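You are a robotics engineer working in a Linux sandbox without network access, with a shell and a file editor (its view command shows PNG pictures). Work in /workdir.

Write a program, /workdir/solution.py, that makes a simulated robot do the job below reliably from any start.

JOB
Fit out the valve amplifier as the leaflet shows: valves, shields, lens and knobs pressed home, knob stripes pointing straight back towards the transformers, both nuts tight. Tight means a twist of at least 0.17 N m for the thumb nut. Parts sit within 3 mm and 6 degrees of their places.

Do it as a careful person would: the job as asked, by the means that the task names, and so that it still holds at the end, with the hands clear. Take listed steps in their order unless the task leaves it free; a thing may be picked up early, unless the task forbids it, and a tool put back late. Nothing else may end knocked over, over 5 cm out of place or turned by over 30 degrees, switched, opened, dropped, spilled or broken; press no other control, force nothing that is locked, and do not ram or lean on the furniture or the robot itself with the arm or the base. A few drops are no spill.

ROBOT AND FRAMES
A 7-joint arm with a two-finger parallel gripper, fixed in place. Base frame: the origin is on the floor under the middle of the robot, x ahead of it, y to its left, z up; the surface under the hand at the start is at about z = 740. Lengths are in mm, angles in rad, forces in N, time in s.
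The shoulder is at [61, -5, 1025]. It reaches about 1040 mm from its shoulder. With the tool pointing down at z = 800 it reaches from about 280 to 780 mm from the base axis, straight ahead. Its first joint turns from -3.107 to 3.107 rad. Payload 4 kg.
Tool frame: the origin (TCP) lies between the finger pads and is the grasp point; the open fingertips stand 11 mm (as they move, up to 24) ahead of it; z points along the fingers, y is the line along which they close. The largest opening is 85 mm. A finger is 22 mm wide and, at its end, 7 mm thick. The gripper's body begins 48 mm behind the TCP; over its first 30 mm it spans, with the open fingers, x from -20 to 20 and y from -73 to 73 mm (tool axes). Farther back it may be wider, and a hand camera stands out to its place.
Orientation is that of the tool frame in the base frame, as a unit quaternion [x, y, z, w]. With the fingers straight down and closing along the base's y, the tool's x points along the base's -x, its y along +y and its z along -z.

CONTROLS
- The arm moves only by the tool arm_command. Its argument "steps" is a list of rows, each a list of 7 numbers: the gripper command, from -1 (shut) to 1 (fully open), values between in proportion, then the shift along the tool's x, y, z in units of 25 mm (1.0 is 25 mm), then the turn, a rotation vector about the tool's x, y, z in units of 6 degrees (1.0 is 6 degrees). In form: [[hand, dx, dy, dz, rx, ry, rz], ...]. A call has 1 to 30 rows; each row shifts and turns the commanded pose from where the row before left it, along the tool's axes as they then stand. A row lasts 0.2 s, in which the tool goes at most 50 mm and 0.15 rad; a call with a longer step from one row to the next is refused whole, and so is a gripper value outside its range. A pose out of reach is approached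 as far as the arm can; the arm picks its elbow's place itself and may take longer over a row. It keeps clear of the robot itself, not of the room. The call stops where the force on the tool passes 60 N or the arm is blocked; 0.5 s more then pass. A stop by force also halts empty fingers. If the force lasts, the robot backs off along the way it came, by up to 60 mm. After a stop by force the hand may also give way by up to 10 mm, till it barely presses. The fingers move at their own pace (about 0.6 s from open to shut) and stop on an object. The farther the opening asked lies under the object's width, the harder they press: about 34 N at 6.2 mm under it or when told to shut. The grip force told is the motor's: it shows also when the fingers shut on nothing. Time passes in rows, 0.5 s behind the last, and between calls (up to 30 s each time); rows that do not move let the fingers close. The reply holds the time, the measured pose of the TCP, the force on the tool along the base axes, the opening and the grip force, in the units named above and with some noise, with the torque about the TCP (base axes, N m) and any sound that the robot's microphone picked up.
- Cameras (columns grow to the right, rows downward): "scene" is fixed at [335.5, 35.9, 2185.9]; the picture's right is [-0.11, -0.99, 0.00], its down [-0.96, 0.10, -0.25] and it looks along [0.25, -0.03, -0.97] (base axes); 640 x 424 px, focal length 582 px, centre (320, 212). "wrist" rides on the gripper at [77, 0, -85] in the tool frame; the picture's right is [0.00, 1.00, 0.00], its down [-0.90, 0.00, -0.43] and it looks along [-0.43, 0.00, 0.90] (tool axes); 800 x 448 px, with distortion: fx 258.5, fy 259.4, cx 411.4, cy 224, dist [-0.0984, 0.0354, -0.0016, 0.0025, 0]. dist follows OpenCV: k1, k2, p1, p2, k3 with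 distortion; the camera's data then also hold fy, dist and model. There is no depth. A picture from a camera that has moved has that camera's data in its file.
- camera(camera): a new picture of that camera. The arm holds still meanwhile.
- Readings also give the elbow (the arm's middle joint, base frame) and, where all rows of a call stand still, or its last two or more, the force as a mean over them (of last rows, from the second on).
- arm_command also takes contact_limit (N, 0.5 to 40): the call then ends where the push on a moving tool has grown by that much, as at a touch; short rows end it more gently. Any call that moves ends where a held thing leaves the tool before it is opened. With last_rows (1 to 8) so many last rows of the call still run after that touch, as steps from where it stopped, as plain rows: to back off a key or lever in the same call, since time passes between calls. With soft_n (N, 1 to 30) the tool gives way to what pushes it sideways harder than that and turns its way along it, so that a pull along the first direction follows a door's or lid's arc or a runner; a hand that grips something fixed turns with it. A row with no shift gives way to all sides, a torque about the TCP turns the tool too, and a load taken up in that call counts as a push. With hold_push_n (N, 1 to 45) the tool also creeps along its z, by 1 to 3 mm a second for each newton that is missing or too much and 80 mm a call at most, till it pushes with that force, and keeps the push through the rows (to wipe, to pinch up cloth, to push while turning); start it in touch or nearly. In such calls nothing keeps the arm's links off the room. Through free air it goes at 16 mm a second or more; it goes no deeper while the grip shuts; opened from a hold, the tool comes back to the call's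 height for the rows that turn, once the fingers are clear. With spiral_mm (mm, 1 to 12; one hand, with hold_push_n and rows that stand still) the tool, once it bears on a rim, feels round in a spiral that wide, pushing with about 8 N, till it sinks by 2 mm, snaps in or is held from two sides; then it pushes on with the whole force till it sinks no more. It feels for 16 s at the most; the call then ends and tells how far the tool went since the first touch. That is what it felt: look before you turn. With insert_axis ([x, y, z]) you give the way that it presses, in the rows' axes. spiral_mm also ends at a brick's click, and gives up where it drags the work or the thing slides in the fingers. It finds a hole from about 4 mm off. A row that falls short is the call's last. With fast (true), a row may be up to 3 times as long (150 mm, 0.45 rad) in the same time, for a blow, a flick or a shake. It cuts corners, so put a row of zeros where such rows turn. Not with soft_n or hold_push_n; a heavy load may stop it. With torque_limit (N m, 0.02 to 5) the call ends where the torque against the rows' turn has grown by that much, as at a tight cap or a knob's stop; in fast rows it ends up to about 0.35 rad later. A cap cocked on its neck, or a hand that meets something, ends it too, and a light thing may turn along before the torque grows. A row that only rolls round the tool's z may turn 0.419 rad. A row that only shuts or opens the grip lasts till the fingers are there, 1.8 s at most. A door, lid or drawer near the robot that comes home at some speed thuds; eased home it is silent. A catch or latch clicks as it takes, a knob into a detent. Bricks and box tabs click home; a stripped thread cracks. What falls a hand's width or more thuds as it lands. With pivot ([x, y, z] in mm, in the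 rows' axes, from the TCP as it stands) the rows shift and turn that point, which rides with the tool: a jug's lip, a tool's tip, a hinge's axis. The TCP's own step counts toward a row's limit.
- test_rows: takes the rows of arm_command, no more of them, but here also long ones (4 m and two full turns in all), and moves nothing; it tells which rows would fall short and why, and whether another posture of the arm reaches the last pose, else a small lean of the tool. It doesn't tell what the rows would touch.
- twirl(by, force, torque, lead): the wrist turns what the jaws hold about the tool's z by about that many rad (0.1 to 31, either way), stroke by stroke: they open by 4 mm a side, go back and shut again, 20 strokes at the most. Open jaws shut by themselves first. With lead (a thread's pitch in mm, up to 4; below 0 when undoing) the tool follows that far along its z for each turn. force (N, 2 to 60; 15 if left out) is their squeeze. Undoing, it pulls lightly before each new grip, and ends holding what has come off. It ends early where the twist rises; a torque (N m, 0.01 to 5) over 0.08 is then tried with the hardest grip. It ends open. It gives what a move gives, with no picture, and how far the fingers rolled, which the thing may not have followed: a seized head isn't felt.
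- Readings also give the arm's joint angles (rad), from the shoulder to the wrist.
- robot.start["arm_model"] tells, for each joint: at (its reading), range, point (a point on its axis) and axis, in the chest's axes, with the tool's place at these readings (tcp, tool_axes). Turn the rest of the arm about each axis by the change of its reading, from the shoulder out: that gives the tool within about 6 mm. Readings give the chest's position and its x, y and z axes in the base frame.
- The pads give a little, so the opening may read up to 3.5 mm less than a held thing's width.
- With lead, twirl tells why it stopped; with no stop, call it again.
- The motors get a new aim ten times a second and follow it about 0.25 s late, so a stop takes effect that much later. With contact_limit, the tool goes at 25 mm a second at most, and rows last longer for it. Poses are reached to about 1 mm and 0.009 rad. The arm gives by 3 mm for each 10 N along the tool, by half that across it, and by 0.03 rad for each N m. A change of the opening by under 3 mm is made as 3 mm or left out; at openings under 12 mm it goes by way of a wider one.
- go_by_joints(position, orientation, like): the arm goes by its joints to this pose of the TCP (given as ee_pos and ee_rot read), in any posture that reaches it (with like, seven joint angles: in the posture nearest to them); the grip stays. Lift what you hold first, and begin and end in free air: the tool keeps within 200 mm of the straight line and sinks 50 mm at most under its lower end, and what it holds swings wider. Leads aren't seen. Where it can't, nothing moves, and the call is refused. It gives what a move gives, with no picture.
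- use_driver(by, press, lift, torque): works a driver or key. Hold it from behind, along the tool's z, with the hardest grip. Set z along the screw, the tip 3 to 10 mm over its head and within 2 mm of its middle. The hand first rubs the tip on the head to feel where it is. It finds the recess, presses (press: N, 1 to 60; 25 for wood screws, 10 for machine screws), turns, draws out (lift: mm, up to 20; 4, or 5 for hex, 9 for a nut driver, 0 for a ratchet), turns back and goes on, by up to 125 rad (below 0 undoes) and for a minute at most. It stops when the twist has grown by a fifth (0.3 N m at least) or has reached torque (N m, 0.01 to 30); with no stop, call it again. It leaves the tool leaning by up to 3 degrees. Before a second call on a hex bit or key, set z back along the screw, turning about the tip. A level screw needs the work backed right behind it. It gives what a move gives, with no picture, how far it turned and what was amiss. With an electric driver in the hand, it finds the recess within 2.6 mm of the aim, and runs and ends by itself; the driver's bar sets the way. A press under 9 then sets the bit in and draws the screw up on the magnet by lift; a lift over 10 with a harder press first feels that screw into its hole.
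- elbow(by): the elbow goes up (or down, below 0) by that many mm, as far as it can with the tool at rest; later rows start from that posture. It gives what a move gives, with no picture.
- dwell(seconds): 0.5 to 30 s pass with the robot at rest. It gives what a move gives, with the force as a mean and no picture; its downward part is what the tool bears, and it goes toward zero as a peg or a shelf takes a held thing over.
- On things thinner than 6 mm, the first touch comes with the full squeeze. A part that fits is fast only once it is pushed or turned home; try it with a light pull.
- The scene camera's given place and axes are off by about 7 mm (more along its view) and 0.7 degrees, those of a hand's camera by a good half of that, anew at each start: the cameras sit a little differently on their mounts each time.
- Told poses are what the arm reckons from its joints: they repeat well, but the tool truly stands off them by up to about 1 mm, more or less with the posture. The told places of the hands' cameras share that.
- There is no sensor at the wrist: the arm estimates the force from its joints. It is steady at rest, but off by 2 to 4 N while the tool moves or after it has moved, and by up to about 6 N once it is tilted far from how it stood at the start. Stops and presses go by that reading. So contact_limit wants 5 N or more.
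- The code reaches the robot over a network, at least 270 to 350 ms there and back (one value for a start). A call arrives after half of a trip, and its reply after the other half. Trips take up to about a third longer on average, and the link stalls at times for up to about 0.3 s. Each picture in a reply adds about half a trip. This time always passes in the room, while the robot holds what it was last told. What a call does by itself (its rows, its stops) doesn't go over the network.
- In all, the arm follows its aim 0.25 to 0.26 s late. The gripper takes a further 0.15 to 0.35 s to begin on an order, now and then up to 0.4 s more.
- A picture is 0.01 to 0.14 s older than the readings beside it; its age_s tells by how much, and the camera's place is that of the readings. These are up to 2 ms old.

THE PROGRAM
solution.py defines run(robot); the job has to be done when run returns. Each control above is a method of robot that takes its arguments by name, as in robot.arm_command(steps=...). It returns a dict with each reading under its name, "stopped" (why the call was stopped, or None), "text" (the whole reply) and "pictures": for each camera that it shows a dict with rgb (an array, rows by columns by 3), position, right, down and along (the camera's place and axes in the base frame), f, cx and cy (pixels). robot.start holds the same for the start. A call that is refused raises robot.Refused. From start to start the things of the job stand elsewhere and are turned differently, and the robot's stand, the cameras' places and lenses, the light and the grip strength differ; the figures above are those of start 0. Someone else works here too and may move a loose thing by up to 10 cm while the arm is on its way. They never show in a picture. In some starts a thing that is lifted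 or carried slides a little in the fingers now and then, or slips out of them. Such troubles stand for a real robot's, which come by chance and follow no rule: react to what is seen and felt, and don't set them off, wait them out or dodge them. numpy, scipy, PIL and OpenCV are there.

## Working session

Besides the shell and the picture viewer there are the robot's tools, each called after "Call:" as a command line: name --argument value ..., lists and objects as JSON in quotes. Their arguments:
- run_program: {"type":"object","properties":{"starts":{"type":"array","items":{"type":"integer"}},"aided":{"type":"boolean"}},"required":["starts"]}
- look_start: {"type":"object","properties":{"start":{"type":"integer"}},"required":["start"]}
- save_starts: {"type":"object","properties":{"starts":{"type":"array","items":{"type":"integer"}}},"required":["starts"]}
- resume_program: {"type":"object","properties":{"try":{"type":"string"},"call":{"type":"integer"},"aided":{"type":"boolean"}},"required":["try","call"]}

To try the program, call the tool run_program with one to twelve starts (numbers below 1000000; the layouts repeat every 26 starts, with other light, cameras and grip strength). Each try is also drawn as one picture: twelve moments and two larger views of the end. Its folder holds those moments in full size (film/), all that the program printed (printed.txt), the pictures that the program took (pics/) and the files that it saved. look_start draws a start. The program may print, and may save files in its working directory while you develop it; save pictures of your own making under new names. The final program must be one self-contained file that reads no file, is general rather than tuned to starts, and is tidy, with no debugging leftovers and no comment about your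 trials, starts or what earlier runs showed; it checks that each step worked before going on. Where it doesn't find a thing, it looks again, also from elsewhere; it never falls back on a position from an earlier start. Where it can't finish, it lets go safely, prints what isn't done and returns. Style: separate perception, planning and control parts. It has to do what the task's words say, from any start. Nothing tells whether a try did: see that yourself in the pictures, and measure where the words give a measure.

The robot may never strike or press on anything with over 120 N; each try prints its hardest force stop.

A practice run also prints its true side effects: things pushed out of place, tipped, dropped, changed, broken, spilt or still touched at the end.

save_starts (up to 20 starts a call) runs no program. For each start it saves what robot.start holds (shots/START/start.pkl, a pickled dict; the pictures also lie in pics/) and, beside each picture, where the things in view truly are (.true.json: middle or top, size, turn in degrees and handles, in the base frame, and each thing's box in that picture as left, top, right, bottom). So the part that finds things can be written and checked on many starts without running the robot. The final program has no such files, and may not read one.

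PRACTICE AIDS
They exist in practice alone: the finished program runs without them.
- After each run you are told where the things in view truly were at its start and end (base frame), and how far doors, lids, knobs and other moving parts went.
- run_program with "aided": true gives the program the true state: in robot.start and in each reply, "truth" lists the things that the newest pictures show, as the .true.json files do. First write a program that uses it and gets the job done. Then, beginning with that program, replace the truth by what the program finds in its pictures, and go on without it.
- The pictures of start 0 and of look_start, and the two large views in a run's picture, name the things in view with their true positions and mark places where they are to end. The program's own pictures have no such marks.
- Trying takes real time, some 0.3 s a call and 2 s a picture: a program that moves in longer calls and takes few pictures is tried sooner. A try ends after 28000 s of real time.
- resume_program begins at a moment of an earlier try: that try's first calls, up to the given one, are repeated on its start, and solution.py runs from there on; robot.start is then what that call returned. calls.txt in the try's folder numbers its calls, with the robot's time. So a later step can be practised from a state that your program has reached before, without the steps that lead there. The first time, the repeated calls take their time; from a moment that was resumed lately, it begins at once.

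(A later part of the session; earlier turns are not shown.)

```bash
cd /workdir && cat src/a1_base.py src/a2_things.py src/a3_parts.py
```

```text
"""Fits out the valve amplifier: valves, shields, guard, nuts, knobs and lens.

The file has five parts: descriptions of the things, perception, planning, control and the job.
Lengths are in mm and forces in N; angles are in rad unless a name or a comment says degrees.
"""
import functools
import itertools
import math
from dataclasses import dataclass, field, replace

import cv2
import numpy as np
from scipy.optimize import least_squares
from scipy.spatial.transform import Rotation

# ======================================================================================
# Geometry and descriptions of the things
# ======================================================================================

X, Y, Z = np.eye(3)


def unit(v):
    v = np.asarray(v, float)
    return v / np.maximum(np.linalg.norm(v, axis=-1, keepdims=True), 1e-12)


def heading(angle):
    return np.array([math.cos(angle), math.sin(angle), 0.0])


def bearing(v):
    return math.atan2(v[1], v[0])


def wrap(angle):
    return (angle + math.pi) % math.tau - math.pi


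def turn(axis, angle):
    """Rotation matrices about one axis; the angle may be an array."""
    x, y, z = axis
    cross = np.array([[0, -z, y], [z, 0, -x], [-y, x, 0]])
    angle = np.asarray(angle, float)[..., None, None]
    return np.eye(3) + np.sin(angle) * cross + (1 - np.cos(angle)) * (cross @ cross)


def axes_from(z, x):
    """The frame with this z axis whose x axis is nearest to the given one."""
    z = unit(z)
    x = unit(x - np.dot(x, z) * z)
    return np.column_stack([x, np.cross(z, x), z])


def angle_between(a, b):
    return math.acos(np.clip(np.dot(unit(a), unit(b)), -1, 1))


class Pose:
    """A rigid placement: rotation matrix R and position p."""

    def __init__(self, R, p):
        self.R, self.p = np.asarray(R, float), np.asarray(p, float)

    def __matmul__(self, other):
        return Pose(self.R @ other.R, self.R @ other.p + self.p)

    def __call__(self, points):
        return np.asarray(points, float) @ self.R.T + self.p

    def inverse(self):
        return Pose(self.R.T, -self.R.T @ self.p)

    def shifted(self, by):
        return Pose(self.R, self.p + by)

    def at_height(self, z):
        return Pose(self.R, [*self.p[:2], z])

    def turned(self, rotation_vector, about):
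        R = Rotation.from_rotvec(rotation_vector).as_matrix()
        return Pose(R @ self.R, about + R @ (self.p - about))

    @property
    def axis(self):
        return self.R[:, 2]


# ---- The hand, in the tool frame ----

FULL_OPENING = 85.0
PAD_WIDTH, PAD_LENGTH = 22.0, 37.5
CAMERA_ON_HAND = Pose(axes_from([-0.43, 0, 0.9027], Y), [77, 0, -85])


def fingertip(opening):
    """How far the fingertips stand ahead of the TCP; they swing forward as they shut."""
    return 24 - 57.15 * (0.995 - math.sqrt(1 - ((opening / 2 - 5.6) / 57.15) ** 2))


def finger_pieces(opening):
    """One finger as lofts between rectangles (z, x from, x to, y from, y to); the pad comes first."""
    y, z = opening / 2, fingertip(opening)
    crank = -62 - 0.27 * opening
    return [((z, -11, 11, y, y + 7), (z - PAD_LENGTH, -11, 11, y, y + 7)),
            ((z - 6, -7.5, 7.5, y + 7, y + 13), (z - 38, -7.5, 7.5, y + 7, y + 13)),
            ((z - 36, -14, 14, y, y + 14), (z - 46, -19, 19, y, y + 30)),
            ((z - 46, -14, 14, y + 17, y + 31), (crank + 3, -14, 14, 52, 68)),
            ((z - 46, -19, 19, y, y + 14), (-77, -19, 19, 6, 20))]


HAND_PIECES = [((-48, -20, 20, -22, 22), (-75, -30, 30, -42, 42)),
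               ((-66, -14, 14, -68, 68), (-93, -14, 14, -68, 68)),
               ((-75, -30, 30, -42, 42), (-100, -38, 38, -42, 42))]
WRIST_PIECES = [((-100, -38, 38, -36, 36), (-310, -45, 45, -43, 43)),
                ((-83, -55, -35, -17, 17), (-118, -55, -35, -17, 17)),
                ((-82, 66, 90, -14, 14), (-110, 66, 99, -14, 14)),
                ((-105, 45, 85, -14, 14), (-128, 37, 70, -14, 14)),
                ((-143, 37, 78, -46, 46), (-167, 37, 78, -46, 46))]


def loft_points(piece, spacing=1000.0):
    """Points on the surface of a loft; with a wide spacing, just its corners."""
    front, back = np.array(piece, float)
    sizes = abs(front[0] - back[0]), max(front[2] - front[1], back[2] - back[1]), front[4] - front[3]
    grid = np.array(list(itertools.product(*(np.linspace(0, 1, math.ceil(s / spacing) + 1) for s in sizes))))
    t, u, v = grid[np.any((grid == 0) | (grid == 1), axis=1)].T
    z, x0, x1, y0, y1 = (front + np.outer(t, back - front)).T
    return np.column_stack([x0 + u * (x1 - x0), y0 + v * (y1 - y0), z])


def both_sides(points):
    return np.vstack([points, points * [1, -1, 1]])


# ---- The amplifier: origin in the middle of its deck, x to the right, y to the back ----

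TABLE_Z = 740.0
DECK_HEIGHT = 52.0
RINGS = [(-62, 12), (0, 12), (62, 12)]
COLLARS = [(-75, -42), (-15, -42), (45, -42)]
DIALS = [(-108, -85), (-46, -85), (16, -85), (78, -85)]
POSTS = [(-112, 12), (112, 12)]
LAMP = (124, -85)
TRANSFORMERS = [(-70, 77), (30, 77)]
DECK_BLOCKS = [(TRANSFORMERS, 41, 26, 67), ([(113, 76)], 16, 16, 61), (POSTS, 6, 6, 94), (POSTS, 3, 3, 110),
               (COLLARS, 12, 12, 12), (DIALS + [LAMP], 4, 4, 13)]      # places, half sizes and height


# ---- The valve rack: origin in the middle of its top ----

RACK_SIZE = (200.0, 110.0, 18.0)
RACK_HOLES = [(x, 30, 10.5) for x in (-77.5, -15.5, 46.5)] + [(x, -30, 7) for x in (-46.5, 15.5, 77.5)]


# ---- The leaflet leans back on a riser: origin in the middle of its lower edge, y to the back ----

RISER_Z = 850.0
LEAFLET_SIZE = (420.0, 193.0, 265.0)
BENCH_DEPTH = 545.0         # the table before the leaflet

# ---- The parts: each has its origin in its middle and its z axis towards its top ----


@dataclass(frozen=True, eq=False)
class Kind:
    name: str
    places: list            # where on the deck the parts of this kind belong
    seat: float             # height of a fitted part's middle over the deck
    profile: list           # (height, radius, colour up to the next entry), from the bottom up
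    width: float            # between the pads
    hold: tuple             # the stretch of the body that the pads may touch
    anchors: tuple          # points of that stretch to aim the fingers at
    sunk: float             # when it is fitted, there is no room for fingers below this height
    lying: tuple = None     # if it rests on its side: height of its middle and rise of its axis
    engage: float = 12.0    # how far over its seat it may first touch
    rubs: bool = False      # whether it may be rubbed round on a rim without tipping in the fingers
    yaws: tuple = tuple(np.radians(np.arange(0, 360, 15)))      # how it may be turned when fitted

    @property
    def foot(self):
        return self.profile[0][0]

    @property
    def top(self):
        return self.profile[-1][0]

    @property
    def radius(self):
        return max(r for _, r, _ in self.profile)

    @property
    def long(self):
        return self.hold[1] - self.hold[0] > 20 or bool(self.lying)

    @property
    def rise(self):
        return self.engage + 10


OUTPUT = Kind("output valve", RINGS[:2], 37,
              [(-47.5, 0, "pins"), (-47.5, 9, "pins"), (-37, 9, "black"), (-37, 16, "black"), (-15.5, 16, "black"),
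               (-15.5, 15, "glass"), (36, 15, "dome"), (42, 12, "dome"), (46, 7, "dome"), (47.5, 0, None)],
              31.0, hold=(-14, 36), anchors=(-4, 4, 12, 20, 28), sunk=-30, lying=(15.4, -0.02))
RECTIFIER = Kind("rectifier valve", RINGS[2:], 39,
                 [(-49.5, 0, "pins"), (-49.5, 9, "pins"), (-38.5, 9, "orange"), (-38.5, 15, "orange"),
                  (-15, 15, "glass"), (-6, 15.5, "glass"), (12, 19, "glass"), (33, 14, "glass"), (39, 14, "dome"),
                  (46, 9.5, "dome"), (49.5, 0, None)],
                 38.5, hold=(5, 19), anchors=(8, 12, 16), sunk=-30, lying=(18.0, 0.087))
SMALL = Kind("small valve", COLLARS, 21,
             [(-27.5, 0, "pins"), (-27.5, 6.5, "pins"), (-20.5, 6.5, "pins"), (-20.5, 10, "glass"), (20, 10, "dome"),
              (24, 7.5, "dome"), (26.5, 4, "dome"), (27.5, 0, None)],
             20.5, hold=(-20, 20), anchors=(-8, 0, 4, 8, 12), sunk=-7, lying=(10.0, 0.0), rubs=True)
SHIELD = Kind("valve shield", COLLARS, 27, [(-27, 0, "hollow"), (-27, 14, "steel"), (27, 14, "steel"), (27, 0, None)],
              28.5, hold=(-27, 27), anchors=(-12, -4, 4, 10, 16), sunk=-13, lying=(14.0, 0.0), engage=49,
              rubs=True)
GUARD = Kind("valve guard", [(0, 12)], 97, [(-3, 15, "black"), (3, 15, None)],
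             30.0, hold=(-100, 100), anchors=(-88, -45, -31, -14, 0, 14, 31, 45, 88), sunk=-20, engage=16,
             yaws=(0, math.pi))
NUT = Kind("thumb nut", POSTS, 107, [(-7, 0, "brass"), (-7, 12.5, "brass"), (7, 12.5, "brass"), (7, 0, None)],
           24.7, hold=(-7, 7), anchors=(-4, 0, 4), sunk=-7)
KNOB = Kind("knob", DIALS, 11, [(-8.5, 0, "black"), (-8.5, 11.3, "black"), (8.5, 11.3, "black"), (8.5, 0, None)],
            22.4, hold=(-8.5, 8.5), anchors=(-4, 0, 4), sunk=-9, rubs=True, yaws=(math.pi / 2,))
LENS = Kind("lamp lens", [LAMP], 10, [(-8, 0, "red"), (-8, 8.5, "red"), (2, 8.5, "red"), (6, 6, "red"), (8, 0, None)],
            16.5, hold=(-8, 3), anchors=(-5, -2, 1), sunk=-8, rubs=True)
LEAFLET_ORDER = [OUTPUT, RECTIFIER, SMALL, SHIELD, GUARD, NUT, KNOB, LENS]
GUARD_HALF_LENGTH, GUARD_REST_HEIGHT = 127.0, 14.0


def resting_pose(kind, x, y, yaw):
    """A part's pose at rest on the table. The yaw is that of its top if it lies, else that of its x axis."""
    if kind.lying:
        height, rise = kind.lying
        return Pose(turn(Z, yaw) @ turn(Y, math.pi / 2 - rise), [x, y, TABLE_Z + height])
    return Pose(turn(Z, yaw), [x, y, TABLE_Z - kind.foot + (GUARD_REST_HEIGHT if kind is GUARD else 0)])


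@dataclass(eq=False)
class Part:
    kind: Kind
    pose: Pose
    score: float = 0.0


@functools.cache
def surface(kind, spacing=1.5):
    """Points all over a part, with their outward normals, the areas they stand for and their colours."""
    if kind is GUARD:
        points = loft_points([(z, -GUARD_HALF_LENGTH, GUARD_HALF_LENGTH, -15, 15) for z in (-3, 3)], spacing)
        normals = unit(np.trunc(points / [GUARD_HALF_LENGTH, 15, 3]))
        return points, normals, np.full(len(points), spacing ** 2), np.full(len(points), "black")
    rows, colours = [], []
    for (s0, r0, colour), (s1, r1, _) in itertools.pairwise(kind.profile):
        length = math.hypot(s1 - s0, r1 - r0)
        rings = math.ceil(length / spacing)
        for t in (np.arange(rings) + 0.5) / rings:
            s, r = s0 + t * (s1 - s0), r0 + t * (r1 - r0)
            count = math.ceil(math.tau * r / spacing)
            for a in (np.arange(count) + len(rows) * 0.38) * math.tau / count:
                rows.append([*(r * heading(a) + s * Z), *((s1 - s0) * heading(a) + (r0 - r1) * Z) / length,
                             math.tau * r / count * length / rings])
            colours += [colour] * count
    rows = np.array(rows)
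    return rows[:, :3], rows[:, 3:6], rows[:, 6], np.array(colours)
```

```bash
cd /workdir && cat src/b1_view.py src/b2_parts.py
```

```text
# ======================================================================================
# Perception
# ======================================================================================


class Lens:
    """A camera's place and optics. The correction of its mounting is a shift and a turn in its own axes."""

    def __init__(self, picture, correction):
        told = Pose(axes_from(picture["along"], np.array(picture["right"])), picture["position"])
        self.error = Pose(Rotation.from_rotvec(correction[3:]).as_matrix(), correction[:3])
        self.pose = told @ self.error
        self.focal = np.array([picture["f"], picture.get("fy", picture["f"])])
        self.centre = np.array([picture["cx"], picture["cy"]]) - 0.5
        self.distortion = np.array(picture.get("dist", np.zeros(5)), float)

    def project(self, points):
        """Pixels of points in the base frame; those behind the camera land far outside the picture."""
        return self.project_local((np.asarray(points, float) - self.pose.p) @ self.pose.R)

    def project_local(self, local):
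        depth = np.maximum(local[..., 2], 1e-3)
        x, y = np.clip(local[..., 0] / depth, -4, 4), np.clip(local[..., 1] / depth, -4, 4)
        k1, k2, p1, p2 = self.distortion[:4]
        r2 = x * x + y * y
        radial = 1 + r2 * (k1 + k2 * r2)
        bent = np.stack([x * radial + 2 * p1 * x * y + p2 * (r2 + 2 * x * x),
                         y * radial + 2 * p2 * x * y + p1 * (r2 + 2 * y * y)], -1)
        return bent * self.focal + self.centre


def sample(image, pixels, outside=0.0):
    """Image values at an array of (column, row) positions with two leading dimensions."""
    pixels = np.asarray(pixels, np.float32)
    return cv2.remap(image, pixels[..., 0], pixels[..., 1], cv2.INTER_LINEAR, borderValue=(outside,) * 3)


def plane_grid(frame, half_x, half_y, step):
    """Points on a frame's xy plane: rows run along its y, columns along its x."""
    x, y = (np.arange(-round(half / step), round(half / step) + 1) * step for half in (half_x, half_y))
    return frame.p + x[None, :, None] * frame.R[:, 0] + y[:, None, None] * frame.R[:, 1]


def fill_hull(mask, pixels, value):
    cv2.fillConvexPoly(mask, cv2.convexHull(np.clip(pixels, -3000, 3000).round().astype(np.int32)), value)


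COLOURS = ["wood", "black", "glass", "dome", "pins", "steel", "hollow", "orange", "red", "brass"]


def ramp(value, zero, one):
    return np.clip((value - zero) / (one - zero), 0, 1)


def colour_fits(light, redness, yellowness):
    """How well tones fit each of COLOURS, from 0 to 1. Wood is at zero in all three."""
    grey = ramp(yellowness, -0.05, -0.17) * ramp(redness, 0.15, 0.05)
    dull = ramp(yellowness, 0.45, 0.3) * ramp(redness, 0.3, 0.2)
    dark = ramp(light, -0.4, -0.8) * dull
    dim = ramp(light, -0.15, -0.4) * dull
    wood = ramp(np.abs(yellowness), 0.18, 0.1) * ramp(np.abs(redness), 0.13, 0.07) * ramp(light, -0.75, -0.4)
    return [wood,
            np.maximum(dark, 0.5 * grey),
            np.maximum(grey * ramp(light, 0.3, -0.3).clip(0.5), 0.6 * dim) * ramp(light, -1.2, -0.85),
            ramp(light, -0.3, -0.65) * dull,
            np.maximum(grey, 0.5 * dim),
            np.maximum(grey, 0.4 * dim) * ramp(light, -0.7, -0.45),
            np.maximum(dark, 0.5 * np.maximum(grey, dim)),
            ramp(redness, 0.12, 0.3) * ramp(redness, 0.85, 0.65) * ramp(yellowness, -0.2, 0),
            ramp(redness, 0.3, 0.7),
            ramp(yellowness, 0.15, 0.45) * ramp(redness, 0.38, 0.24)]


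class View:
    """A picture of the hand camera, with the parts of it that the hand does not hide."""

    def __init__(self, picture, opening, correction):
        self.picture, self.opening = picture, opening
        self.rgb = picture["rgb"]
        self.correct(correction)

    def correct(self, correction):
        self.lens = Lens(self.picture, correction)
        to_camera = (CAMERA_ON_HAND @ self.lens.error).inverse()
        fingers = [loft_points(piece, 20) * side for piece in finger_pieces(self.opening)
                   for side in ([1, 1, 1], [1, -1, 1])]
        hidden = np.zeros(self.rgb.shape[:2], np.uint8)
        for points in fingers + [loft_points(piece, 20) for piece in HAND_PIECES]:
            fill_hull(hidden, self.lens.project_local(to_camera(points)), 1)
        margin = 9 if np.any(correction) else 35
        self.clear = 1 - cv2.dilate(hidden, np.ones((margin, margin), np.uint8)).astype(np.float32)

    def tones(self):
        """Per pixel: brightness, red over green and green over blue, as logarithms, each against the wood nearby."""
        red, green, blue = cv2.split(np.log(cv2.GaussianBlur(self.rgb.astype(np.float32), (0, 0), 0.5) + 8))
        tones = cv2.merge([(red + 2 * green + blue) / 4, red - green, green - blue])
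        coarse = tones[2::4, 2::4]
        wood = (self.clear[2::4, 2::4] > 0) & np.all((coarse > [3.8, 0.13, 0.28]) & (coarse < [6, 0.45, 0.7]), axis=2)
        typical = np.median(coarse[wood], axis=0) if wood.sum() > 200 else np.array([4.7, 0.26, 0.46])
        weight = (wood & np.all(np.abs(coarse - typical) < [1, 0.07, 0.14], axis=2)).astype(np.float32)
        nearby = ((cv2.GaussianBlur(coarse * weight[..., None], (0, 0), 10) + 0.01 * typical)
                  / (cv2.GaussianBlur(weight, (0, 0), 10) + 0.01)[..., None])
        return tones - cv2.resize(nearby.astype(np.float32), tones.shape[1::-1])

    def colours(self):
        """One layer for each of COLOURS, stacked row-wise: how well each pixel fits it, from 0 to 255."""
        return (np.vstack(colour_fits(*cv2.split(self.tones()))) * 255).astype(np.uint8)

    def colour_at(self, points, layers):
        """How well the points fit the given layers of COLOURS, from 0 to 1."""
        pixels = self.lens.project(points)
        rows = len(self.rgb)
        pixels[..., 1] = np.clip(pixels[..., 1], 0, rows - 1) + rows * layers
        return sample(self.colours, pixels) / np.float32(255)

    def cover(self, mask, points, value):
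        """Paints the outline of a convex thing, given by points on it, into a mask of the picture."""
        ahead = unit(points - self.lens.pose.p) @ self.lens.pose.axis > 0.35
        if np.count_nonzero(ahead) > 2:
            fill_hull(mask, self.lens.project(points[ahead]), value)

    def flatten(self, image, points):
        """An image's values at a grid of points, and where these are in clear view."""
        pixels = self.lens.project(points)
        return sample(image.astype(np.float32), pixels), sample(self.clear, pixels) > 0.99


# ---- The amplifier and the camera's mounting ----


def deck_print(x, y):
    """The brightness of the amplifier's deck at these points, seen from above, and where it counts."""
    def within(places, radius):
        return np.min([np.hypot(x - a, y - b) for a, b in places], axis=0) < radius

    shade = np.where(np.abs(y) < 111, np.where(np.abs(x) < 148, 1.0, np.where(np.abs(x) < 162, 0.15, 0.5)), 0.5)
    shade[within(RINGS, 21) & ~within(RINGS, 16.8)] = 0.1
    shade[within(COLLARS, 12) | within(DIALS + [LAMP], 4)] = 0.5
    for a, b in TRANSFORMERS:
        shade[(np.abs(x - a) < 39) & (np.abs(y - b) < 25)] = 0.1
    return shade, (np.abs(x) < 170) & (np.abs(y + 10) < 115)


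def best_match(image, template, mask=None):
    """The best correlation, and its (x, y) offset from the image's middle in pixels."""
    scores = np.nan_to_num(cv2.matchTemplate(image, template, cv2.TM_CCOEFF_NORMED, mask=mask), posinf=0, neginf=0)
    _, score, _, (u, v) = cv2.minMaxLoc(scores)
    if not (0 < u < scores.shape[1] - 1 and 0 < v < scores.shape[0] - 1):
        return 0.0, np.zeros(2)
    peak = [at + 0.5 * (before - after) / min(before + after - 2 * score, -1e-9)
            for at, (before, _, after) in ((u, scores[v, u - 1:u + 2]), (v, scores[v - 1:v + 2, u]))]
    return score, np.array(peak) - (np.array(scores.shape[::-1]) - 1) / 2


def slide_and_turn(image, frame, step, drawing, half, yaws):
    """Matches a drawing, which gives a shade and a mask for points, to an image taken over a frame's plane.

    Gives the best correlation and the drawing's pose there.
    """
    best = 0.0, frame
    for yaw in yaws:
        x, y, _ = plane_grid(Pose(turn(Z, -yaw), np.zeros(3)), half, half, step).transpose(2, 0, 1)
        shade, mask = (layer.astype(np.float32) for layer in drawing(x, y))
        score, offset = best_match(image.astype(np.float32), cv2.GaussianBlur(shade, (0, 0), 0.8), mask)
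        if score > best[0]:
            best = score, frame @ Pose(turn(Z, yaw), np.append(offset * step, 0))
    return best


def degrees_range(half, step):
    return np.radians(np.arange(-half, half + step / 2, step))


def match_deck(view, guess, span, step, yaws):
    """Looks for the deck's print round a guess; gives the best score and pose."""
    blue, clear = view.flatten(np.sqrt(view.rgb[..., 2], dtype=np.float32), plane_grid(guess, span + 200, span + 200, step))
    if clear.sum() * step ** 2 < 4e4:
        return 0.0, guess
    return slide_and_turn(np.where(clear, blue, np.median(blue[clear])), guess, step, deck_print, 200, yaws)


def find_amplifier(view):
    """How well the amplifier's deck shows in a picture, up to 1, and its rough pose."""
    ahead = Pose(np.eye(3), np.append(view.lens.pose.p[:2] * 1.3, TABLE_Z + DECK_HEIGHT))
    _, rough = match_deck(view, ahead, 600, 5.0, degrees_range(177, 6))
    return match_deck(view, rough, 20, 2.0, degrees_range(6, 1))


def mark_template(dial, step):
    """A printed dial or socket ring as a template and its mask."""
    x, y, _ = plane_grid(Pose(np.eye(3), np.zeros(3)), 24, 24, step).transpose(2, 0, 1)
    r = np.hypot(x, y)
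    ink, mask = (r > 16.8) & (r < 21), (r > 12.5) & (r < 24)
    if dial:
        ink = np.any([np.hypot(x - 14.5 * math.sin(a), y - 14.5 * math.cos(a)) < (0.8 if a else 1.5)
                      for a in degrees_range(120, 30)], axis=0)
        mask = (r > 11.8) & (r < 18) & (y > -13)
    return cv2.GaussianBlur(1 - ink.astype(np.float32), (0, 0), 0.5 / step), mask.astype(np.float32)


def find_marks(view, amp, span):
    """The dials and rings seen near their expected places, as (point on the deck, pixel) pairs.

    A wide search allows for a wrong scale, and takes only the rings.
    """
    step, found = 0.4, []
    searches = [(RINGS, False, 2, 0.4)] if span > 8 else [(DIALS, True, 1, 0.5), (RINGS, False, 2, 0.75)]
    for places, dial, channel, least in searches:
        template, mask = mark_template(dial, step)
        for x, y in places:
            frame = amp @ Pose(np.eye(3), [x, y, 0])
            patch, clear = view.flatten(view.rgb[..., channel], plane_grid(frame, 24 + span, 24 + span, step))
            if clear.mean() > 0.9:
                score, offset = best_match(patch, template, mask)
                if score > least:
                    found.append((np.array([x, y, 0.0]), view.lens.project(frame(np.append(offset * step, 0)))))
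    return found


def adjust(views, sightings, amp, correction, with_camera):
    """Fits the amplifier's pose, and the camera's correction if asked, to the marks seen in each view.

    The arm's told poses are slightly off in each posture, so each view may also shift a little.
    """
    seen = [(view, *map(np.array, zip(*marks))) for view, marks in zip(views, sightings) if marks]
    spread = np.array([6, 6, 12, 0.015, 0.015, 0.015])

    def unpack(v):
        return amp.turned(Z * v[3], amp.p).shifted(v[:3]), v[4:10] * spread if with_camera else correction

    def residuals(v):
        pose, mounting = unpack(v)
        errors = [(Lens(view.picture, mounting).project(pose(points) + shift) - pixels).ravel() / 0.3
                  for (view, points, pixels), shift in zip(seen, v[10:].reshape(-1, 3))]
        return np.concatenate(errors + [v[4:10], v[10:] / 0.4, [(pose.p[2] - TABLE_Z - DECK_HEIGHT) / 0.7]])

    start = np.concatenate([np.zeros(4), correction / spread, np.zeros(3 * len(seen))])
    return unpack(least_squares(residuals, start, loss="soft_l1", f_scale=2, x_scale="jac").x)


def calibrate(views, amp):
    """The amplifier's exact pose and the camera's correction, or None if too few marks are seen."""
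    correction = np.zeros(6)
    guesses = [match_deck(view, amp, 20, 2.0, degrees_range(3, 1))[1] for view in views]
    for span in (16.0, 5.0, 2.5, 2.0):
        sightings = [find_marks(view, guess, span) for view, guess in zip(views, guesses)]
        if sum(len(marks) >= 2 for marks in sightings) < 4:
            return None
        amp, correction = adjust(views, sightings, amp, correction, with_camera=True)
        guesses = [amp] * len(views)
        for view in views:
            view.correct(correction)
    return amp, correction


# ---- The loose parts ----

LIKELY = 0.45       # the least score at which a part counts as seen


def appearance(kind, pose, eye, spacing=1.5):
    """What a part shows to a camera at eye: points in its own frame, their layers of COLOURS and their shares.

    The points are those of its near side, and a band of bare wood round its outline.
    """
    points, normals, areas, colours = surface(kind, spacing)
    eye = pose.inverse()(eye)
    weights = areas * np.sum(normals * unit(eye - points), axis=1) * np.where(colours == "pins", 0.5, 1)
    front = weights > 0
    screen = axes_from(eye, unit([0.3, 0.9, 0.1]))
    depth = np.linalg.norm(eye)
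    flat = points @ screen
    corners = cv2.convexHull((flat[:, :2] * depth / (depth - flat[:, 2:])).astype(np.float32))[:, 0]
    corners = np.vstack([corners, corners[:1]])
    along = np.append(0, np.cumsum(np.linalg.norm(np.diff(corners, axis=0), axis=1)))
    stops = np.arange(0, along[-1], spacing)
    outline = np.column_stack([np.interp(stops, along, corners[:, i]) for i in range(2)])
    outward = unit(np.roll(outline, -1, 0) - np.roll(outline, 1, 0))[:, ::-1] * [1, -1]
    band = np.vstack([outline + outward * gap for gap in (1.2, 2.7, 4.2)]) @ screen[:, :2].T
    layers = [COLOURS.index(colour) for colour in colours[front]] + [0] * len(band)
    shares = np.zeros((len(layers), 2))
    shares[:-len(band), 0], shares[-len(band):, 1] = weights[front] / weights[front].sum(), 1 / len(band)
    return np.vstack([points[front], band]), np.array(layers), shares


def agreement(fits, shares):
    """One score from 0 to 1 out of the colour fits of a part's body and of the band round it."""
    body, band = (fits @ shares).T
    return body * (0.2 + 0.8 * band)


class Likeness:
    """Scores poses of a part near a given one, from 0 to 1, by how well they explain some views."""

    def __init__(self, kind, pose, views):
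        self.looks = []
        for view in views:
            points, layers, shares = appearance(kind, pose, view.lens.pose.p, 2.0 if kind.radius > 14 else 1.3)
            seen = sample(view.clear, view.lens.project(pose(points))[None])[0] > 0.99
            if shares[seen].sum(axis=0).min() > 0.4:
                self.looks.append((view, points[seen], layers[seen], shares[seen] / shares[seen].sum(axis=0)))

    def __call__(self, poses):
        scores = [agreement(view.colour_at(np.stack([pose(points) for pose in poses]), layers), shares)
                  for view, points, layers, shares in self.looks]
        return np.mean(scores, axis=0) if scores else np.zeros(len(poses))


def climb(score, pose, shifts, turns, steps):
    """Improves a pose by shifts along some directions and turns about some axes (given in rad per mm)."""
    moves = [(shift, np.zeros(3)) for shift in shifts] + [(np.zeros(3), axis) for axis in turns]
    moves = np.array(moves).reshape(-1, 6)
    for step in steps:
        trials = [pose.turned(move[3:], pose.p).shifted(move[:3]) for move in np.vstack([moves, -moves]) * step]
        here, *others = score([pose] + trials)
        ahead, behind = np.reshape(others, (2, -1))
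        amounts = np.clip(0.5 * (ahead - behind) / np.maximum(2 * here - ahead - behind, 1e-4), -1, 1)
        move = amounts * step @ moves
        pose = pose.turned(move[3:], pose.p).shifted(move[:3])
    return pose


def fit_part(kind, pose, views, free=False, rough=4.0):
    """The part that fits the views best near a pose: at rest on its support, or else free in space."""
    lever = GUARD_HALF_LENGTH / 2 if kind is GUARD else max(kind.top * 0.7, 15)
    along = unit(pose.axis * [1, 1, 0]) if kind.lying and not free else unit(pose.R[:, 0] * [1, 1, 0])
    shifts, turns = [along, np.cross(Z, along)], [Z / lever] if kind.lying or kind is GUARD else []
    if free:
        shifts, turns = list(pose.R.T), list(pose.R.T[:3 if kind is GUARD else 2] / lever)
    for steps in ((rough, rough, rough * 0.6, 2), (1.5, 1.0, 1.0)):
        likeness = Likeness(kind, pose, views)
        pose = climb(likeness, pose, shifts, turns, steps)
    return Part(kind, pose, likeness([pose])[0])


def best_views(point, views, count, clear_sight):
    """The views that show a point largest and most from above."""
    def quality(view):
        ray = view.lens.pose.p - point
        return unit(ray)[2] ** 2 / np.linalg.norm(ray)

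    rim = point + 25 * np.array([[X, -X, Y, -Y]])
    usable = (view for view in sorted(views, key=quality, reverse=True)
              if sample(view.clear, view.lens.project(rim)).min() > 0.99 and clear_sight(point, view.lens.pose.p))
    return list(itertools.islice(usable, count))


def mosaic(views, points, images, screens=()):
    """The views' images blended over a grid of points, each where it is seen most from above.

    Screens are point sets whose hulls may block the sight.
    """
    total, weights = 0.0, 1e-9
    for view in views:
        pixels, clear = view.lens.project(points), view.clear.copy()
        for screen in screens:
            view.cover(clear, screen, 0)
        ray = view.lens.pose.p - points
        distance = np.linalg.norm(ray, axis=-1)
        weight = (sample(clear, pixels) > 0.99) * (ray[..., 2] / distance) ** 16 * (300 / distance) ** 2
        weight = weight.astype(np.float32)
        total += weight * np.array([sample(image, pixels) for image in images(view)])
        weights = weights + weight
    return total / weights


def propose(views, kinds, centre, half, screens, level=TABLE_Z, step=2.5):
    """Rough resting poses that look like parts of these kinds in a square round a centre."""
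    grid = plane_grid(Pose(np.eye(3), [*centre[:2], level + 14]), half, half, step)
    layers = mosaic(views, grid.astype(np.float32), lambda view: np.split(view.colours, len(COLOURS)), screens) / 255
    solid = (cv2.blur(layers[1:].max(axis=0), (3, 3)) > 0.45).astype(np.uint8)
    solid &= 1 - cv2.morphologyEx(solid, cv2.MORPH_OPEN, np.ones((round(90 / step),) * 2, np.uint8))
    seeds = np.flatnonzero(solid)
    places = grid.reshape(-1, 3)[seeds]
    for kind in kinds:
        yaws = degrees_range(172.5, 15) if kind.lying else degrees_range(88.5, 3) if kind is GUARD else [0.0]
        scores = []
        for yaw in yaws:
            pose = resting_pose(kind, 0, 0, yaw)
            points, layer, shares = appearance(kind, pose, pose.p + 1e4 * Z, 7.0 if kind is GUARD else 4.0)
            x, y = np.round(pose(points)[:, :2] / step).astype(int).T
            offsets = (layer * len(grid) + y) * len(grid) + x
            scores.append(np.concatenate([agreement(layers.take(some[:, None] + offsets, mode="clip"), shares)
                                          for some in np.array_split(seeds, 16)]))
        best, which = np.max(scores, axis=0), np.argmax(scores, axis=0)
        for _ in range(len(kind.places) + 4):
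            if not len(best) or best.max() < 0.35:
                break
            i = best.argmax()
            yield kind, resting_pose(kind, *places[i, :2], yaws[which[i]]).shifted((level - TABLE_Z) * Z)
            best[np.linalg.norm(places - places[i], axis=1) < (100 if kind is GUARD else 0.4 * kind.top + 10)] = 0


def end_over_end(pose):
    return pose.turned(Z * math.pi, pose.p)


def open_end_evidence(shield, views):
    """Above zero if a shield's seam and its dark mouth are at the end taken as the open one."""
    evidence, heights = 0.0, np.arange(-15, 15.1, 0.5)
    for view in views:
        eye, brightness = view.lens.pose.p, view.tones()[..., 0]
        towards = axes_from(shield.axis, eye - shield.p)
        arc = 14 * turn(Z, np.linspace(-0.8, 0.8, 15))[..., 0] @ towards.T
        light, clear = view.flatten(brightness, shield.p + arc[:, None] + np.outer(heights, shield.axis))
        if clear.all():
            line = light.mean(axis=0)
            dip = (line[:-8] + line[8:]) / 2 - line[4:-4]
            evidence += dip[np.abs(heights[4:-4] + 10) < 2].max() - dip[np.abs(heights[4:-4] - 10) < 2].max()
            end = np.sign((eye - shield.p) @ shield.axis)
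            face = shield(Z * end * SHIELD.top + 8 * turn(Z, degrees_range(170, 20))[..., 0])
            facing = unit(eye - face.mean(axis=0)) @ shield.axis * end
            darkness = -0.75 - np.median(view.flatten(brightness, face[None])[0])
            evidence -= 0.15 * end * np.clip(darkness, -0.3 * ramp(facing, 0.35, 0.55), 0.4 * ramp(facing, 0.1, 0.25))
    return evidence


def stripe_pose(knob, view, spread=174):
    """A knob's pose with its x axis along the stripe on its top, which is sought within so many degrees; or None."""
    def stripe(x, y):
        return ramp(np.abs(y), 1.5, 0.9) * ramp(x, -0.3, 0.3), (np.hypot(x, y) < 9.7) & (np.abs(y) < 5.5) & (x > -5)

    top = knob.shifted(knob.axis * KNOB.top)
    for half, yaws in ((15, degrees_range(spread, 6)), (11.5, degrees_range(6, 0.5))):
        blue, _ = view.flatten(view.rgb[..., 2], plane_grid(top, half, half, 0.25))
        score, top = slide_and_turn(blue, top, 0.25, stripe, 10, yaws)
    return Pose(top.R, knob.p) if score > 0.6 else None


def examine(kind, pose, views, rough=4.0):
    """Fits a resting part, and settles which way round it lies."""
    part = fit_part(kind, pose, views, rough=rough)
    if kind is SMALL:
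        part = max(part, fit_part(kind, end_over_end(part.pose), views), key=lambda part: part.score)
    if kind is SHIELD and open_end_evidence(part.pose, views) < -0.005:
        part = fit_part(kind, end_over_end(part.pose), views, rough=1.5)
    if kind is KNOB and views:
        nearest = min(views, key=lambda view: np.linalg.norm(view.lens.pose.p - pose.p))
        part.pose = stripe_pose(part.pose, nearest) or part.pose
    return part


def prop_up(part, room):
    """A lying part as it is, or tipped up where one of its ends rests on something."""
    points = surface(part.kind, 2.0)[0]
    sunk = room.at(part.pose(points)) - part.pose(points)[:, 2]
    if np.count_nonzero(sunk > 3) < 10:
        return part
    end = np.sign(points[sunk.argmax(), 2])
    pivot = part.pose([0, 0, -end * (part.kind.top - part.kind.radius / 2)])
    for angle in np.arange(0, 0.5, 0.01):
        pose = part.pose.turned(unit(np.cross(part.pose.axis, Z)) * end * angle, pivot)
        if np.all(room.at(pose(points)) < pose(points)[:, 2] + 1.5):
            return Part(part.kind, pose, part.score)
    return part


def overlap(a, b):
    """True if one part's core runs through the other."""
    def core(part):
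        if part.kind is GUARD:
            return part.pose(np.outer(np.linspace(-115, 115, 24), X))
        reach = max(part.kind.top - part.kind.radius, 0)
        return part.pose(np.outer(np.linspace(-reach, reach, 9), Z))

    apart = np.linalg.norm(core(a)[:, None] - core(b), axis=2).min()
    return apart < 0.7 * (a.kind.radius + b.kind.radius)
```

```bash
cd /workdir && cat src/b3_room.py src/c1_kin.py
```

```text
# ---- What else stands on the table ----


def find_rack(views, centre):
    """The pose of the valve rack, found by its holes, or None."""
    def rack_print(x, y):
        holes = np.any([np.hypot(x - a, y - b) < r for a, b, r in RACK_HOLES], axis=0)
        board = (np.abs(x) < RACK_SIZE[0] / 2) & (np.abs(y) < RACK_SIZE[1] / 2)
        return np.where(holes, -1, 0.25 * board), (np.abs(x) < 108) & (np.abs(y) < 63)

    def shade(view):
        light, redness, yellowness = cv2.split(view.tones())
        return [np.where((yellowness > -0.17) & (redness < 0.15), (light - yellowness).clip(-0.6, 0.2), 0)]

    pose = Pose(np.eye(3), [*centre[:2], TABLE_Z + RACK_SIZE[2]])
    for span, step, yaws in ((560, 4.0, degrees_range(178, 4)), (10, 1.0, degrees_range(4, 0.5))):
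        image = mosaic(views, plane_grid(pose, span + 124, span + 124, step), shade)[0]
        score, pose = slide_and_turn(image + 0.01 * np.sin(np.indices(image.shape).sum(axis=0) * 2.0),
                                     pose, step, rack_print, 124, yaws)
    return pose if score > 0.45 else None


def carve(views, amp, points):
    """Where on a level grid space may be filled: no view looks through it at bare wood or at the amplifier."""
    empty = np.zeros(points.shape[:2], bool)
    chassis = amp(loft_points([(z, -164, 164, -114, 114) for z in (0, -DECK_HEIGHT)], 20))
    for view in views:
        bare = cv2.erode((view.colours[:len(view.rgb)] > 128).astype(np.uint8), np.ones((3, 3)))
        view.cover(bare, chassis, 1)
        values, clear = view.flatten(bare, points)
        empty |= clear & (values > 0)
    return ~empty


def find_leaflet(views, amp):
    """The leaflet's pose, found as a wide thing behind the amplifier at the riser's height, or None."""
    def outline(x, y):
        return (y > 0) & (np.abs(x) < LEAFLET_SIZE[0] / 2), (np.abs(x) < 260) & (y > -40) & (y < 70)

    frame = Pose(turn(Z, bearing(amp.p) - math.pi / 2), [*amp.p[:2], RISER_Z + 6]) @ Pose(np.eye(3), 180 * Y)
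    filled = carve(views, amp, plane_grid(frame, 560, 560, 5.0))
    score, pose = slide_and_turn(filled, frame, 5.0, outline, 280, degrees_range(50, 1))
    return pose.shifted(-6 * Z) if score > 0.6 else None


def disc(radius):
    return cv2.getStructuringElement(cv2.MORPH_ELLIPSE, (2 * round(radius) + 1,) * 2)


class HeightMap:
    """The height of the highest thing over each square millimetre round a centre."""

    HALF = 800

    def __init__(self, centre, heights=None):
        self.centre = centre
        self.heights = np.full((2 * self.HALF + 1,) * 2, TABLE_Z, np.float32) if heights is None else heights
        self.widened = {0: self.heights}

    def copy(self):
        return HeightMap(self.centre, self.heights.copy())

    def grid(self, z, step):
        return plane_grid(Pose(np.eye(3), [*self.centre[:2], z]), self.HALF, self.HALF, step)

    def cells(self, points):
        return tuple(np.clip(points[..., i] - (self.centre[i] - self.HALF - 0.5), 0, 2 * self.HALF).astype(np.int32)
                     for i in (1, 0))

    def at(self, points, margin=0):
        """The greatest height within a margin round each point."""
        if margin not in self.widened:
            known = max(m for m in self.widened if m < margin)
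            kernel = disc(margin - known) if margin < 20 else np.ones((2 * (margin - known) + 1,) * 2, np.uint8)
            self.widened[margin] = cv2.dilate(self.widened[known], kernel)
        return self.widened[margin][self.cells(points)]

    def footprint(self, points, margin=0):
        """The cells under the convex hull of some points, as a window of the map and a mask in it."""
        row, column = self.cells(points)
        top, left = max(row.min() - margin, 0), max(column.min() - margin, 0)
        window = self.heights[top:row.max() + margin + 1, left:column.max() + margin + 1]
        mask = np.zeros(window.shape, np.uint8)
        fill_hull(mask, np.column_stack([column - left, row - top]), 1)
        return window, cv2.dilate(mask, disc(margin)) > 0

    def erase(self, points, margin):
        window, mask = self.footprint(points, margin)
        window[mask] = TABLE_Z

    def add_block(self, pose, x, y, half_x, half_y, height):
        corners = pose([(x + i * half_x, y + j * half_y, height) for i in (-1, 1) for j in (-1, 1)])
        window, mask = self.footprint(corners)
        window[mask] = np.maximum(window[mask], corners[0, 2])

    def add_part(self, part):
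        points = part.pose(surface(part.kind, 0.7)[0])
        np.maximum.at(self.heights, self.cells(points), points[:, 2].astype(np.float32))

    def clear_sight(self, point, eye):
        """True if nothing taller than a lying part stands between a point and a camera."""
        ray = point + np.outer(np.linspace(0, 1, 60), eye - point)
        ray = ray[ray[:, 2] > point[2] + 38]
        return bool(np.all(self.at(ray) < ray[:, 2]))


@dataclass
class Bench:
    """What is known of the things on the table."""

    amp: Pose
    leaflet: Pose
    rack: Pose = None
    guard_rest: Pose = None
    strangers: HeightMap = None                      # things that are no part of the job
    loose: list = field(default_factory=list)
    fitted: dict = field(default_factory=dict)       # by (kind, place)

    def seat(self, kind, place, yaw=0.0):
        return self.amp @ Pose(turn(Z, yaw), [*place, kind.seat])

    def missing(self):
        """The kind of each part whose whereabouts are not known."""
        known = [part.kind for part in [*self.loose, *self.fitted.values()]]
        return [kind for kind in LEAFLET_ORDER for _ in kind.places[known.count(kind):]]

    def on_table(self, points, margin=0):
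        """True for points over the stretch of table that is worked on."""
        x, y, _ = np.moveaxis(self.leaflet.inverse()(points), -1, 0)
        return (np.abs(x) < 750 - margin) & (y > margin - BENCH_DEPTH) & (y < LEAFLET_SIZE[1] - margin)

    def screens(self):
        """The riser with the leaflet, and the amplifier, each as points on its outline."""
        width, depth, height = LEAFLET_SIZE
        return [self.leaflet(loft_points([(-20, -width / 2 - 14, width / 2 + 14, -10, depth),
                                          (height, -width / 2, width / 2, depth - 10, depth)], 30)),
                self.amp(loft_points([(z, -160, 160, -110, 110) for z in (0, -20)], 30))]

    def room(self, without=()):
        """A height map of all but the given parts."""
        room = self.strangers.copy() if self.strangers else HeightMap(self.amp.p)
        room.add_block(self.amp, 0, 0, 162, 112, 0)
        for places, half_x, half_y, height in DECK_BLOCKS:
            for x, y in places:
                room.add_block(self.amp, x, y, half_x, half_y, height)
        width, depth, height = LEAFLET_SIZE
        room.add_block(self.leaflet, 0, depth / 2, width / 2 + 13, depth / 2 + 6, 2)
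        for y in np.arange(0, depth + 4, 4):
            room.add_block(self.leaflet, 0, y, width / 2 + 3, 6, y * height / depth + 6)
        if self.rack:
            room.add_block(self.rack, 0, 0, RACK_SIZE[0] / 2, RACK_SIZE[1] / 2, 0)
        for x in (-70, 70) if self.guard_rest else ():
            room.add_block(self.guard_rest, x, 0, 8, 26, GUARD.foot)
        for part in [*self.loose, *self.fitted.values()]:
            if part not in without:
                room.add_part(part)
        return room


def map_strangers(views, bench, step=5.0):
    """A height map of whatever stands on the table and is none of the known things."""
    strangers = HeightMap(bench.amp.p)
    standing = bench.on_table(strangers.grid(TABLE_Z, step))
    heights = np.full(standing.shape, TABLE_Z, np.float32)
    for z in np.arange(TABLE_Z + 8, RISER_Z, 10):
        standing &= carve(views, bench.amp, strangers.grid(z, step))
        heights[standing] = z + 12
    strangers.heights[:] = cv2.resize(heights, strangers.heights.shape, interpolation=cv2.INTER_NEAREST)
    strangers.erase(bench.amp(loft_points([(0, -162, 162, -112, 112)] * 2)), 14)
    for part in bench.loose:
        strangers.erase(part.pose(surface(part.kind, 4.0)[0]), 20)
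    solid = cv2.morphologyEx(strangers.heights, cv2.MORPH_OPEN, np.ones((13, 13), np.uint8))
    return HeightMap(bench.amp.p, cv2.dilate(solid, disc(6)))


def leaning_in_rack(views, bench, room):
    """Rough poses of small valves that stand or lean in the rack's holes."""
    for x, y, _ in RACK_HOLES if bench.rack else ():
        hole = bench.rack([x, y, -4])
        near = best_views(hole, views, 3, room.clear_sight)
        poses = [Pose(R, hole + R[:, 2] * SMALL.top * 0.75)
                 for R in [np.eye(3)] + [turn(Z, yaw) @ turn(Y, 0.42) for yaw in degrees_range(165, 30)]]
        scores = [Likeness(SMALL, pose, near)([pose])[0] for pose in poses]
        if max(scores) > 0.35:
            yield poses[np.argmax(scores)]


def find_parts(views, bench, wanted, centre, half):
    """The likeliest loose parts in a square round a centre, besides the known ones; wanted lists their kinds."""
    room, rack, kinds, found = bench.room(), HeightMap(centre), list(dict.fromkeys(wanted)), []
    if bench.rack:
        rack.add_block(bench.rack, 0, 0, RACK_SIZE[0] / 2 - 3, RACK_SIZE[1] / 2 - 3, 0)

    def near(pose):
        return best_views(pose.p, views, 4, room.clear_sight)

    for kind, pose in propose(views, kinds, centre, half, bench.screens()):
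        if bench.on_table(pose.p) and room.at(pose.p) < TABLE_Z + DECK_HEIGHT - 5:
            part = examine(kind, pose, near(pose))
            found.append(prop_up(part, rack) if kind.lying else part)
    if SMALL in kinds:
        found += [fit_part(SMALL, pose, near(pose), free=True) for pose in leaning_in_rack(views, bench, room)]
    chosen, wanted = [], list(wanted)
    for part in sorted(found, key=lambda part: -part.score):
        if part.score > LIKELY and part.kind in wanted and not any(overlap(part, p) for p in chosen + bench.loose):
            chosen.append(part)
            wanted.remove(part.kind)
    return chosen


def examine_again(part, views, bench):
    """A known part as these close views show it."""
    if abs(part.pose.p[2] - resting_pose(part.kind, 0, 0, 0).p[2]) > 8:
        return fit_part(part.kind, part.pose, views, free=True, rough=2.5)
    return examine(part.kind, part.pose, views)

# ======================================================================================
# Planning
# ======================================================================================


def euler_zyz(R):
    """Both sets of (roll, bend, roll) angles of a stack of rotations."""
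    first = np.arctan2(R[:, 1, 2], R[:, 0, 2])
    rest = turn(Z, -first) @ R
    bend = np.arctan2(rest[:, 0, 2], rest[:, 2, 2])
    last = np.arctan2(rest[:, 1, 0], rest[:, 1, 1])
    return (np.column_stack([first, bend, last]),
            np.column_stack([wrap(first + math.pi), -bend, wrap(last + math.pi)]))


class Kinematics:
    """The arm's postures, from the model that the robot gives of itself."""

    SWIVELS = np.radians(np.arange(-50, 51, 5.0))

    def __init__(self, start):
        model = start["arm_model"]
        chest = Pose(np.array(start["chest axes"]).T, start["chest position"])
        self.at = np.array(model["at"])
        self.low, self.high = np.array(model["range"]).T
        self.points = chest(model["point"])
        self.axes = unit(np.array(model["axis"]) @ chest.R.T)
        tool_axes = np.array(model["tool_axes"]) @ chest.R.T
        self.tool = Pose(axes_from(tool_axes[2], tool_axes[0]), chest(model["tcp"]))
        (tcp,), (R,), (joints,), (axes,) = self.forward(np.zeros(7))
        self.shoulder = np.append(joints[0, :2], joints[1, 2])
        self.upper, self.fore, self.hand = np.diff([joints[1, 2], joints[3, 2], joints[5, 2], tcp[2]])
        self.root = axes_from(Z, np.cross(axes[1], Z))
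        self.flange = self.root.T @ R
        self.reach = self.upper + self.fore - 6

    def forward(self, q):
        """Tool positions, tool rotations, joint points and joint axes for a stack of postures."""
        q = np.atleast_2d(q)
        R, shift = np.tile(np.eye(3), (len(q), 1, 1)), np.zeros((len(q), 3))
        joints, axes = [], []
        for j in range(7):
            joints.append(R @ self.points[j] + shift)
            axes.append(R @ self.axes[j])
            R = R @ turn(self.axes[j], q[:, j] - self.at[j])
            shift = joints[-1] - R @ self.points[j]
        return R @ self.tool.p + shift, R @ self.tool.R, np.stack(joints, 1), np.stack(axes, 1)

    def stretch(self, p, z):
        """Distance from the shoulder to the wrist for tool positions p and tool axes z."""
        return np.linalg.norm(p - self.hand * z - self.shoulder, axis=-1)

    def postures(self, pose):
        """Postures that reach a pose, and how awkward each one is."""
        span = pose.p - self.hand * pose.axis - self.shoulder
        d = np.linalg.norm(span)
        if not 260 < d < self.reach:
            return np.zeros((0, 7)), np.zeros(0)
        up, side, along = axes_from(span, Z).T
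        rise = math.acos((self.upper ** 2 + d ** 2 - self.fore ** 2) / (2 * self.upper * d))
        lean = np.outer(np.cos(self.SWIVELS), up) + np.outer(np.sin(self.SWIVELS), side)
        upper = math.cos(rise) * along + math.sin(rise) * lean
        hinge = unit(np.cross(upper, span))
        bend = math.acos((d ** 2 - self.upper ** 2 - self.fore ** 2) / (2 * self.upper * self.fore))
        frames = np.stack([np.cross(hinge, upper), hinge, upper], -1)
        one, other = euler_zyz(self.root.T @ frames)
        shoulder = np.where(np.abs(one[:, 2:]) < np.abs(other[:, 2:]), one, other) * [1, 1, -1]
        wrists = euler_zyz((frames @ turn(Y, bend)).transpose(0, 2, 1) @ pose.R @ self.flange.T)
        q = np.vstack([np.column_stack([shoulder, np.full(len(upper), bend), wrist * [-1, 1, -1]])
                       for wrist in wrists])
        room = np.minimum(q - self.low, self.high - q)
        cost = (1.2 * np.tile(self.SWIVELS, 2) ** 2 + 0.3 * q[:, 2] ** 2 + 0.12 * q[:, 4] ** 2
                + 12 * np.sum(np.maximum(0.4 - room, 0) ** 2, axis=1) + 6 * np.maximum(q[:, 3] - 1.95, 0) ** 2
                + 8 * np.maximum(0.5 - q[:, 5], 0) ** 2 + 30 * np.maximum(0.15 - q[:, 1], 0) ** 2)
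        allowed = (room.min(axis=1) > 0.1) & (q[:, 5] > -0.4)
        return q[allowed], cost[allowed]

    def posture(self, pose, near=None, keenness=1.0):
        """The best posture for a pose and its cost, or (None, inf)."""
        q, cost = self.postures(pose)
        if not len(q):
            return None, math.inf
        if near is not None:
            cost = cost + keenness * (0.15 * np.abs(q - near).max(axis=1) + 0.02 * np.abs(q - near).sum(axis=1))
        best = cost.argmin()
        return q[best], cost[best]
```

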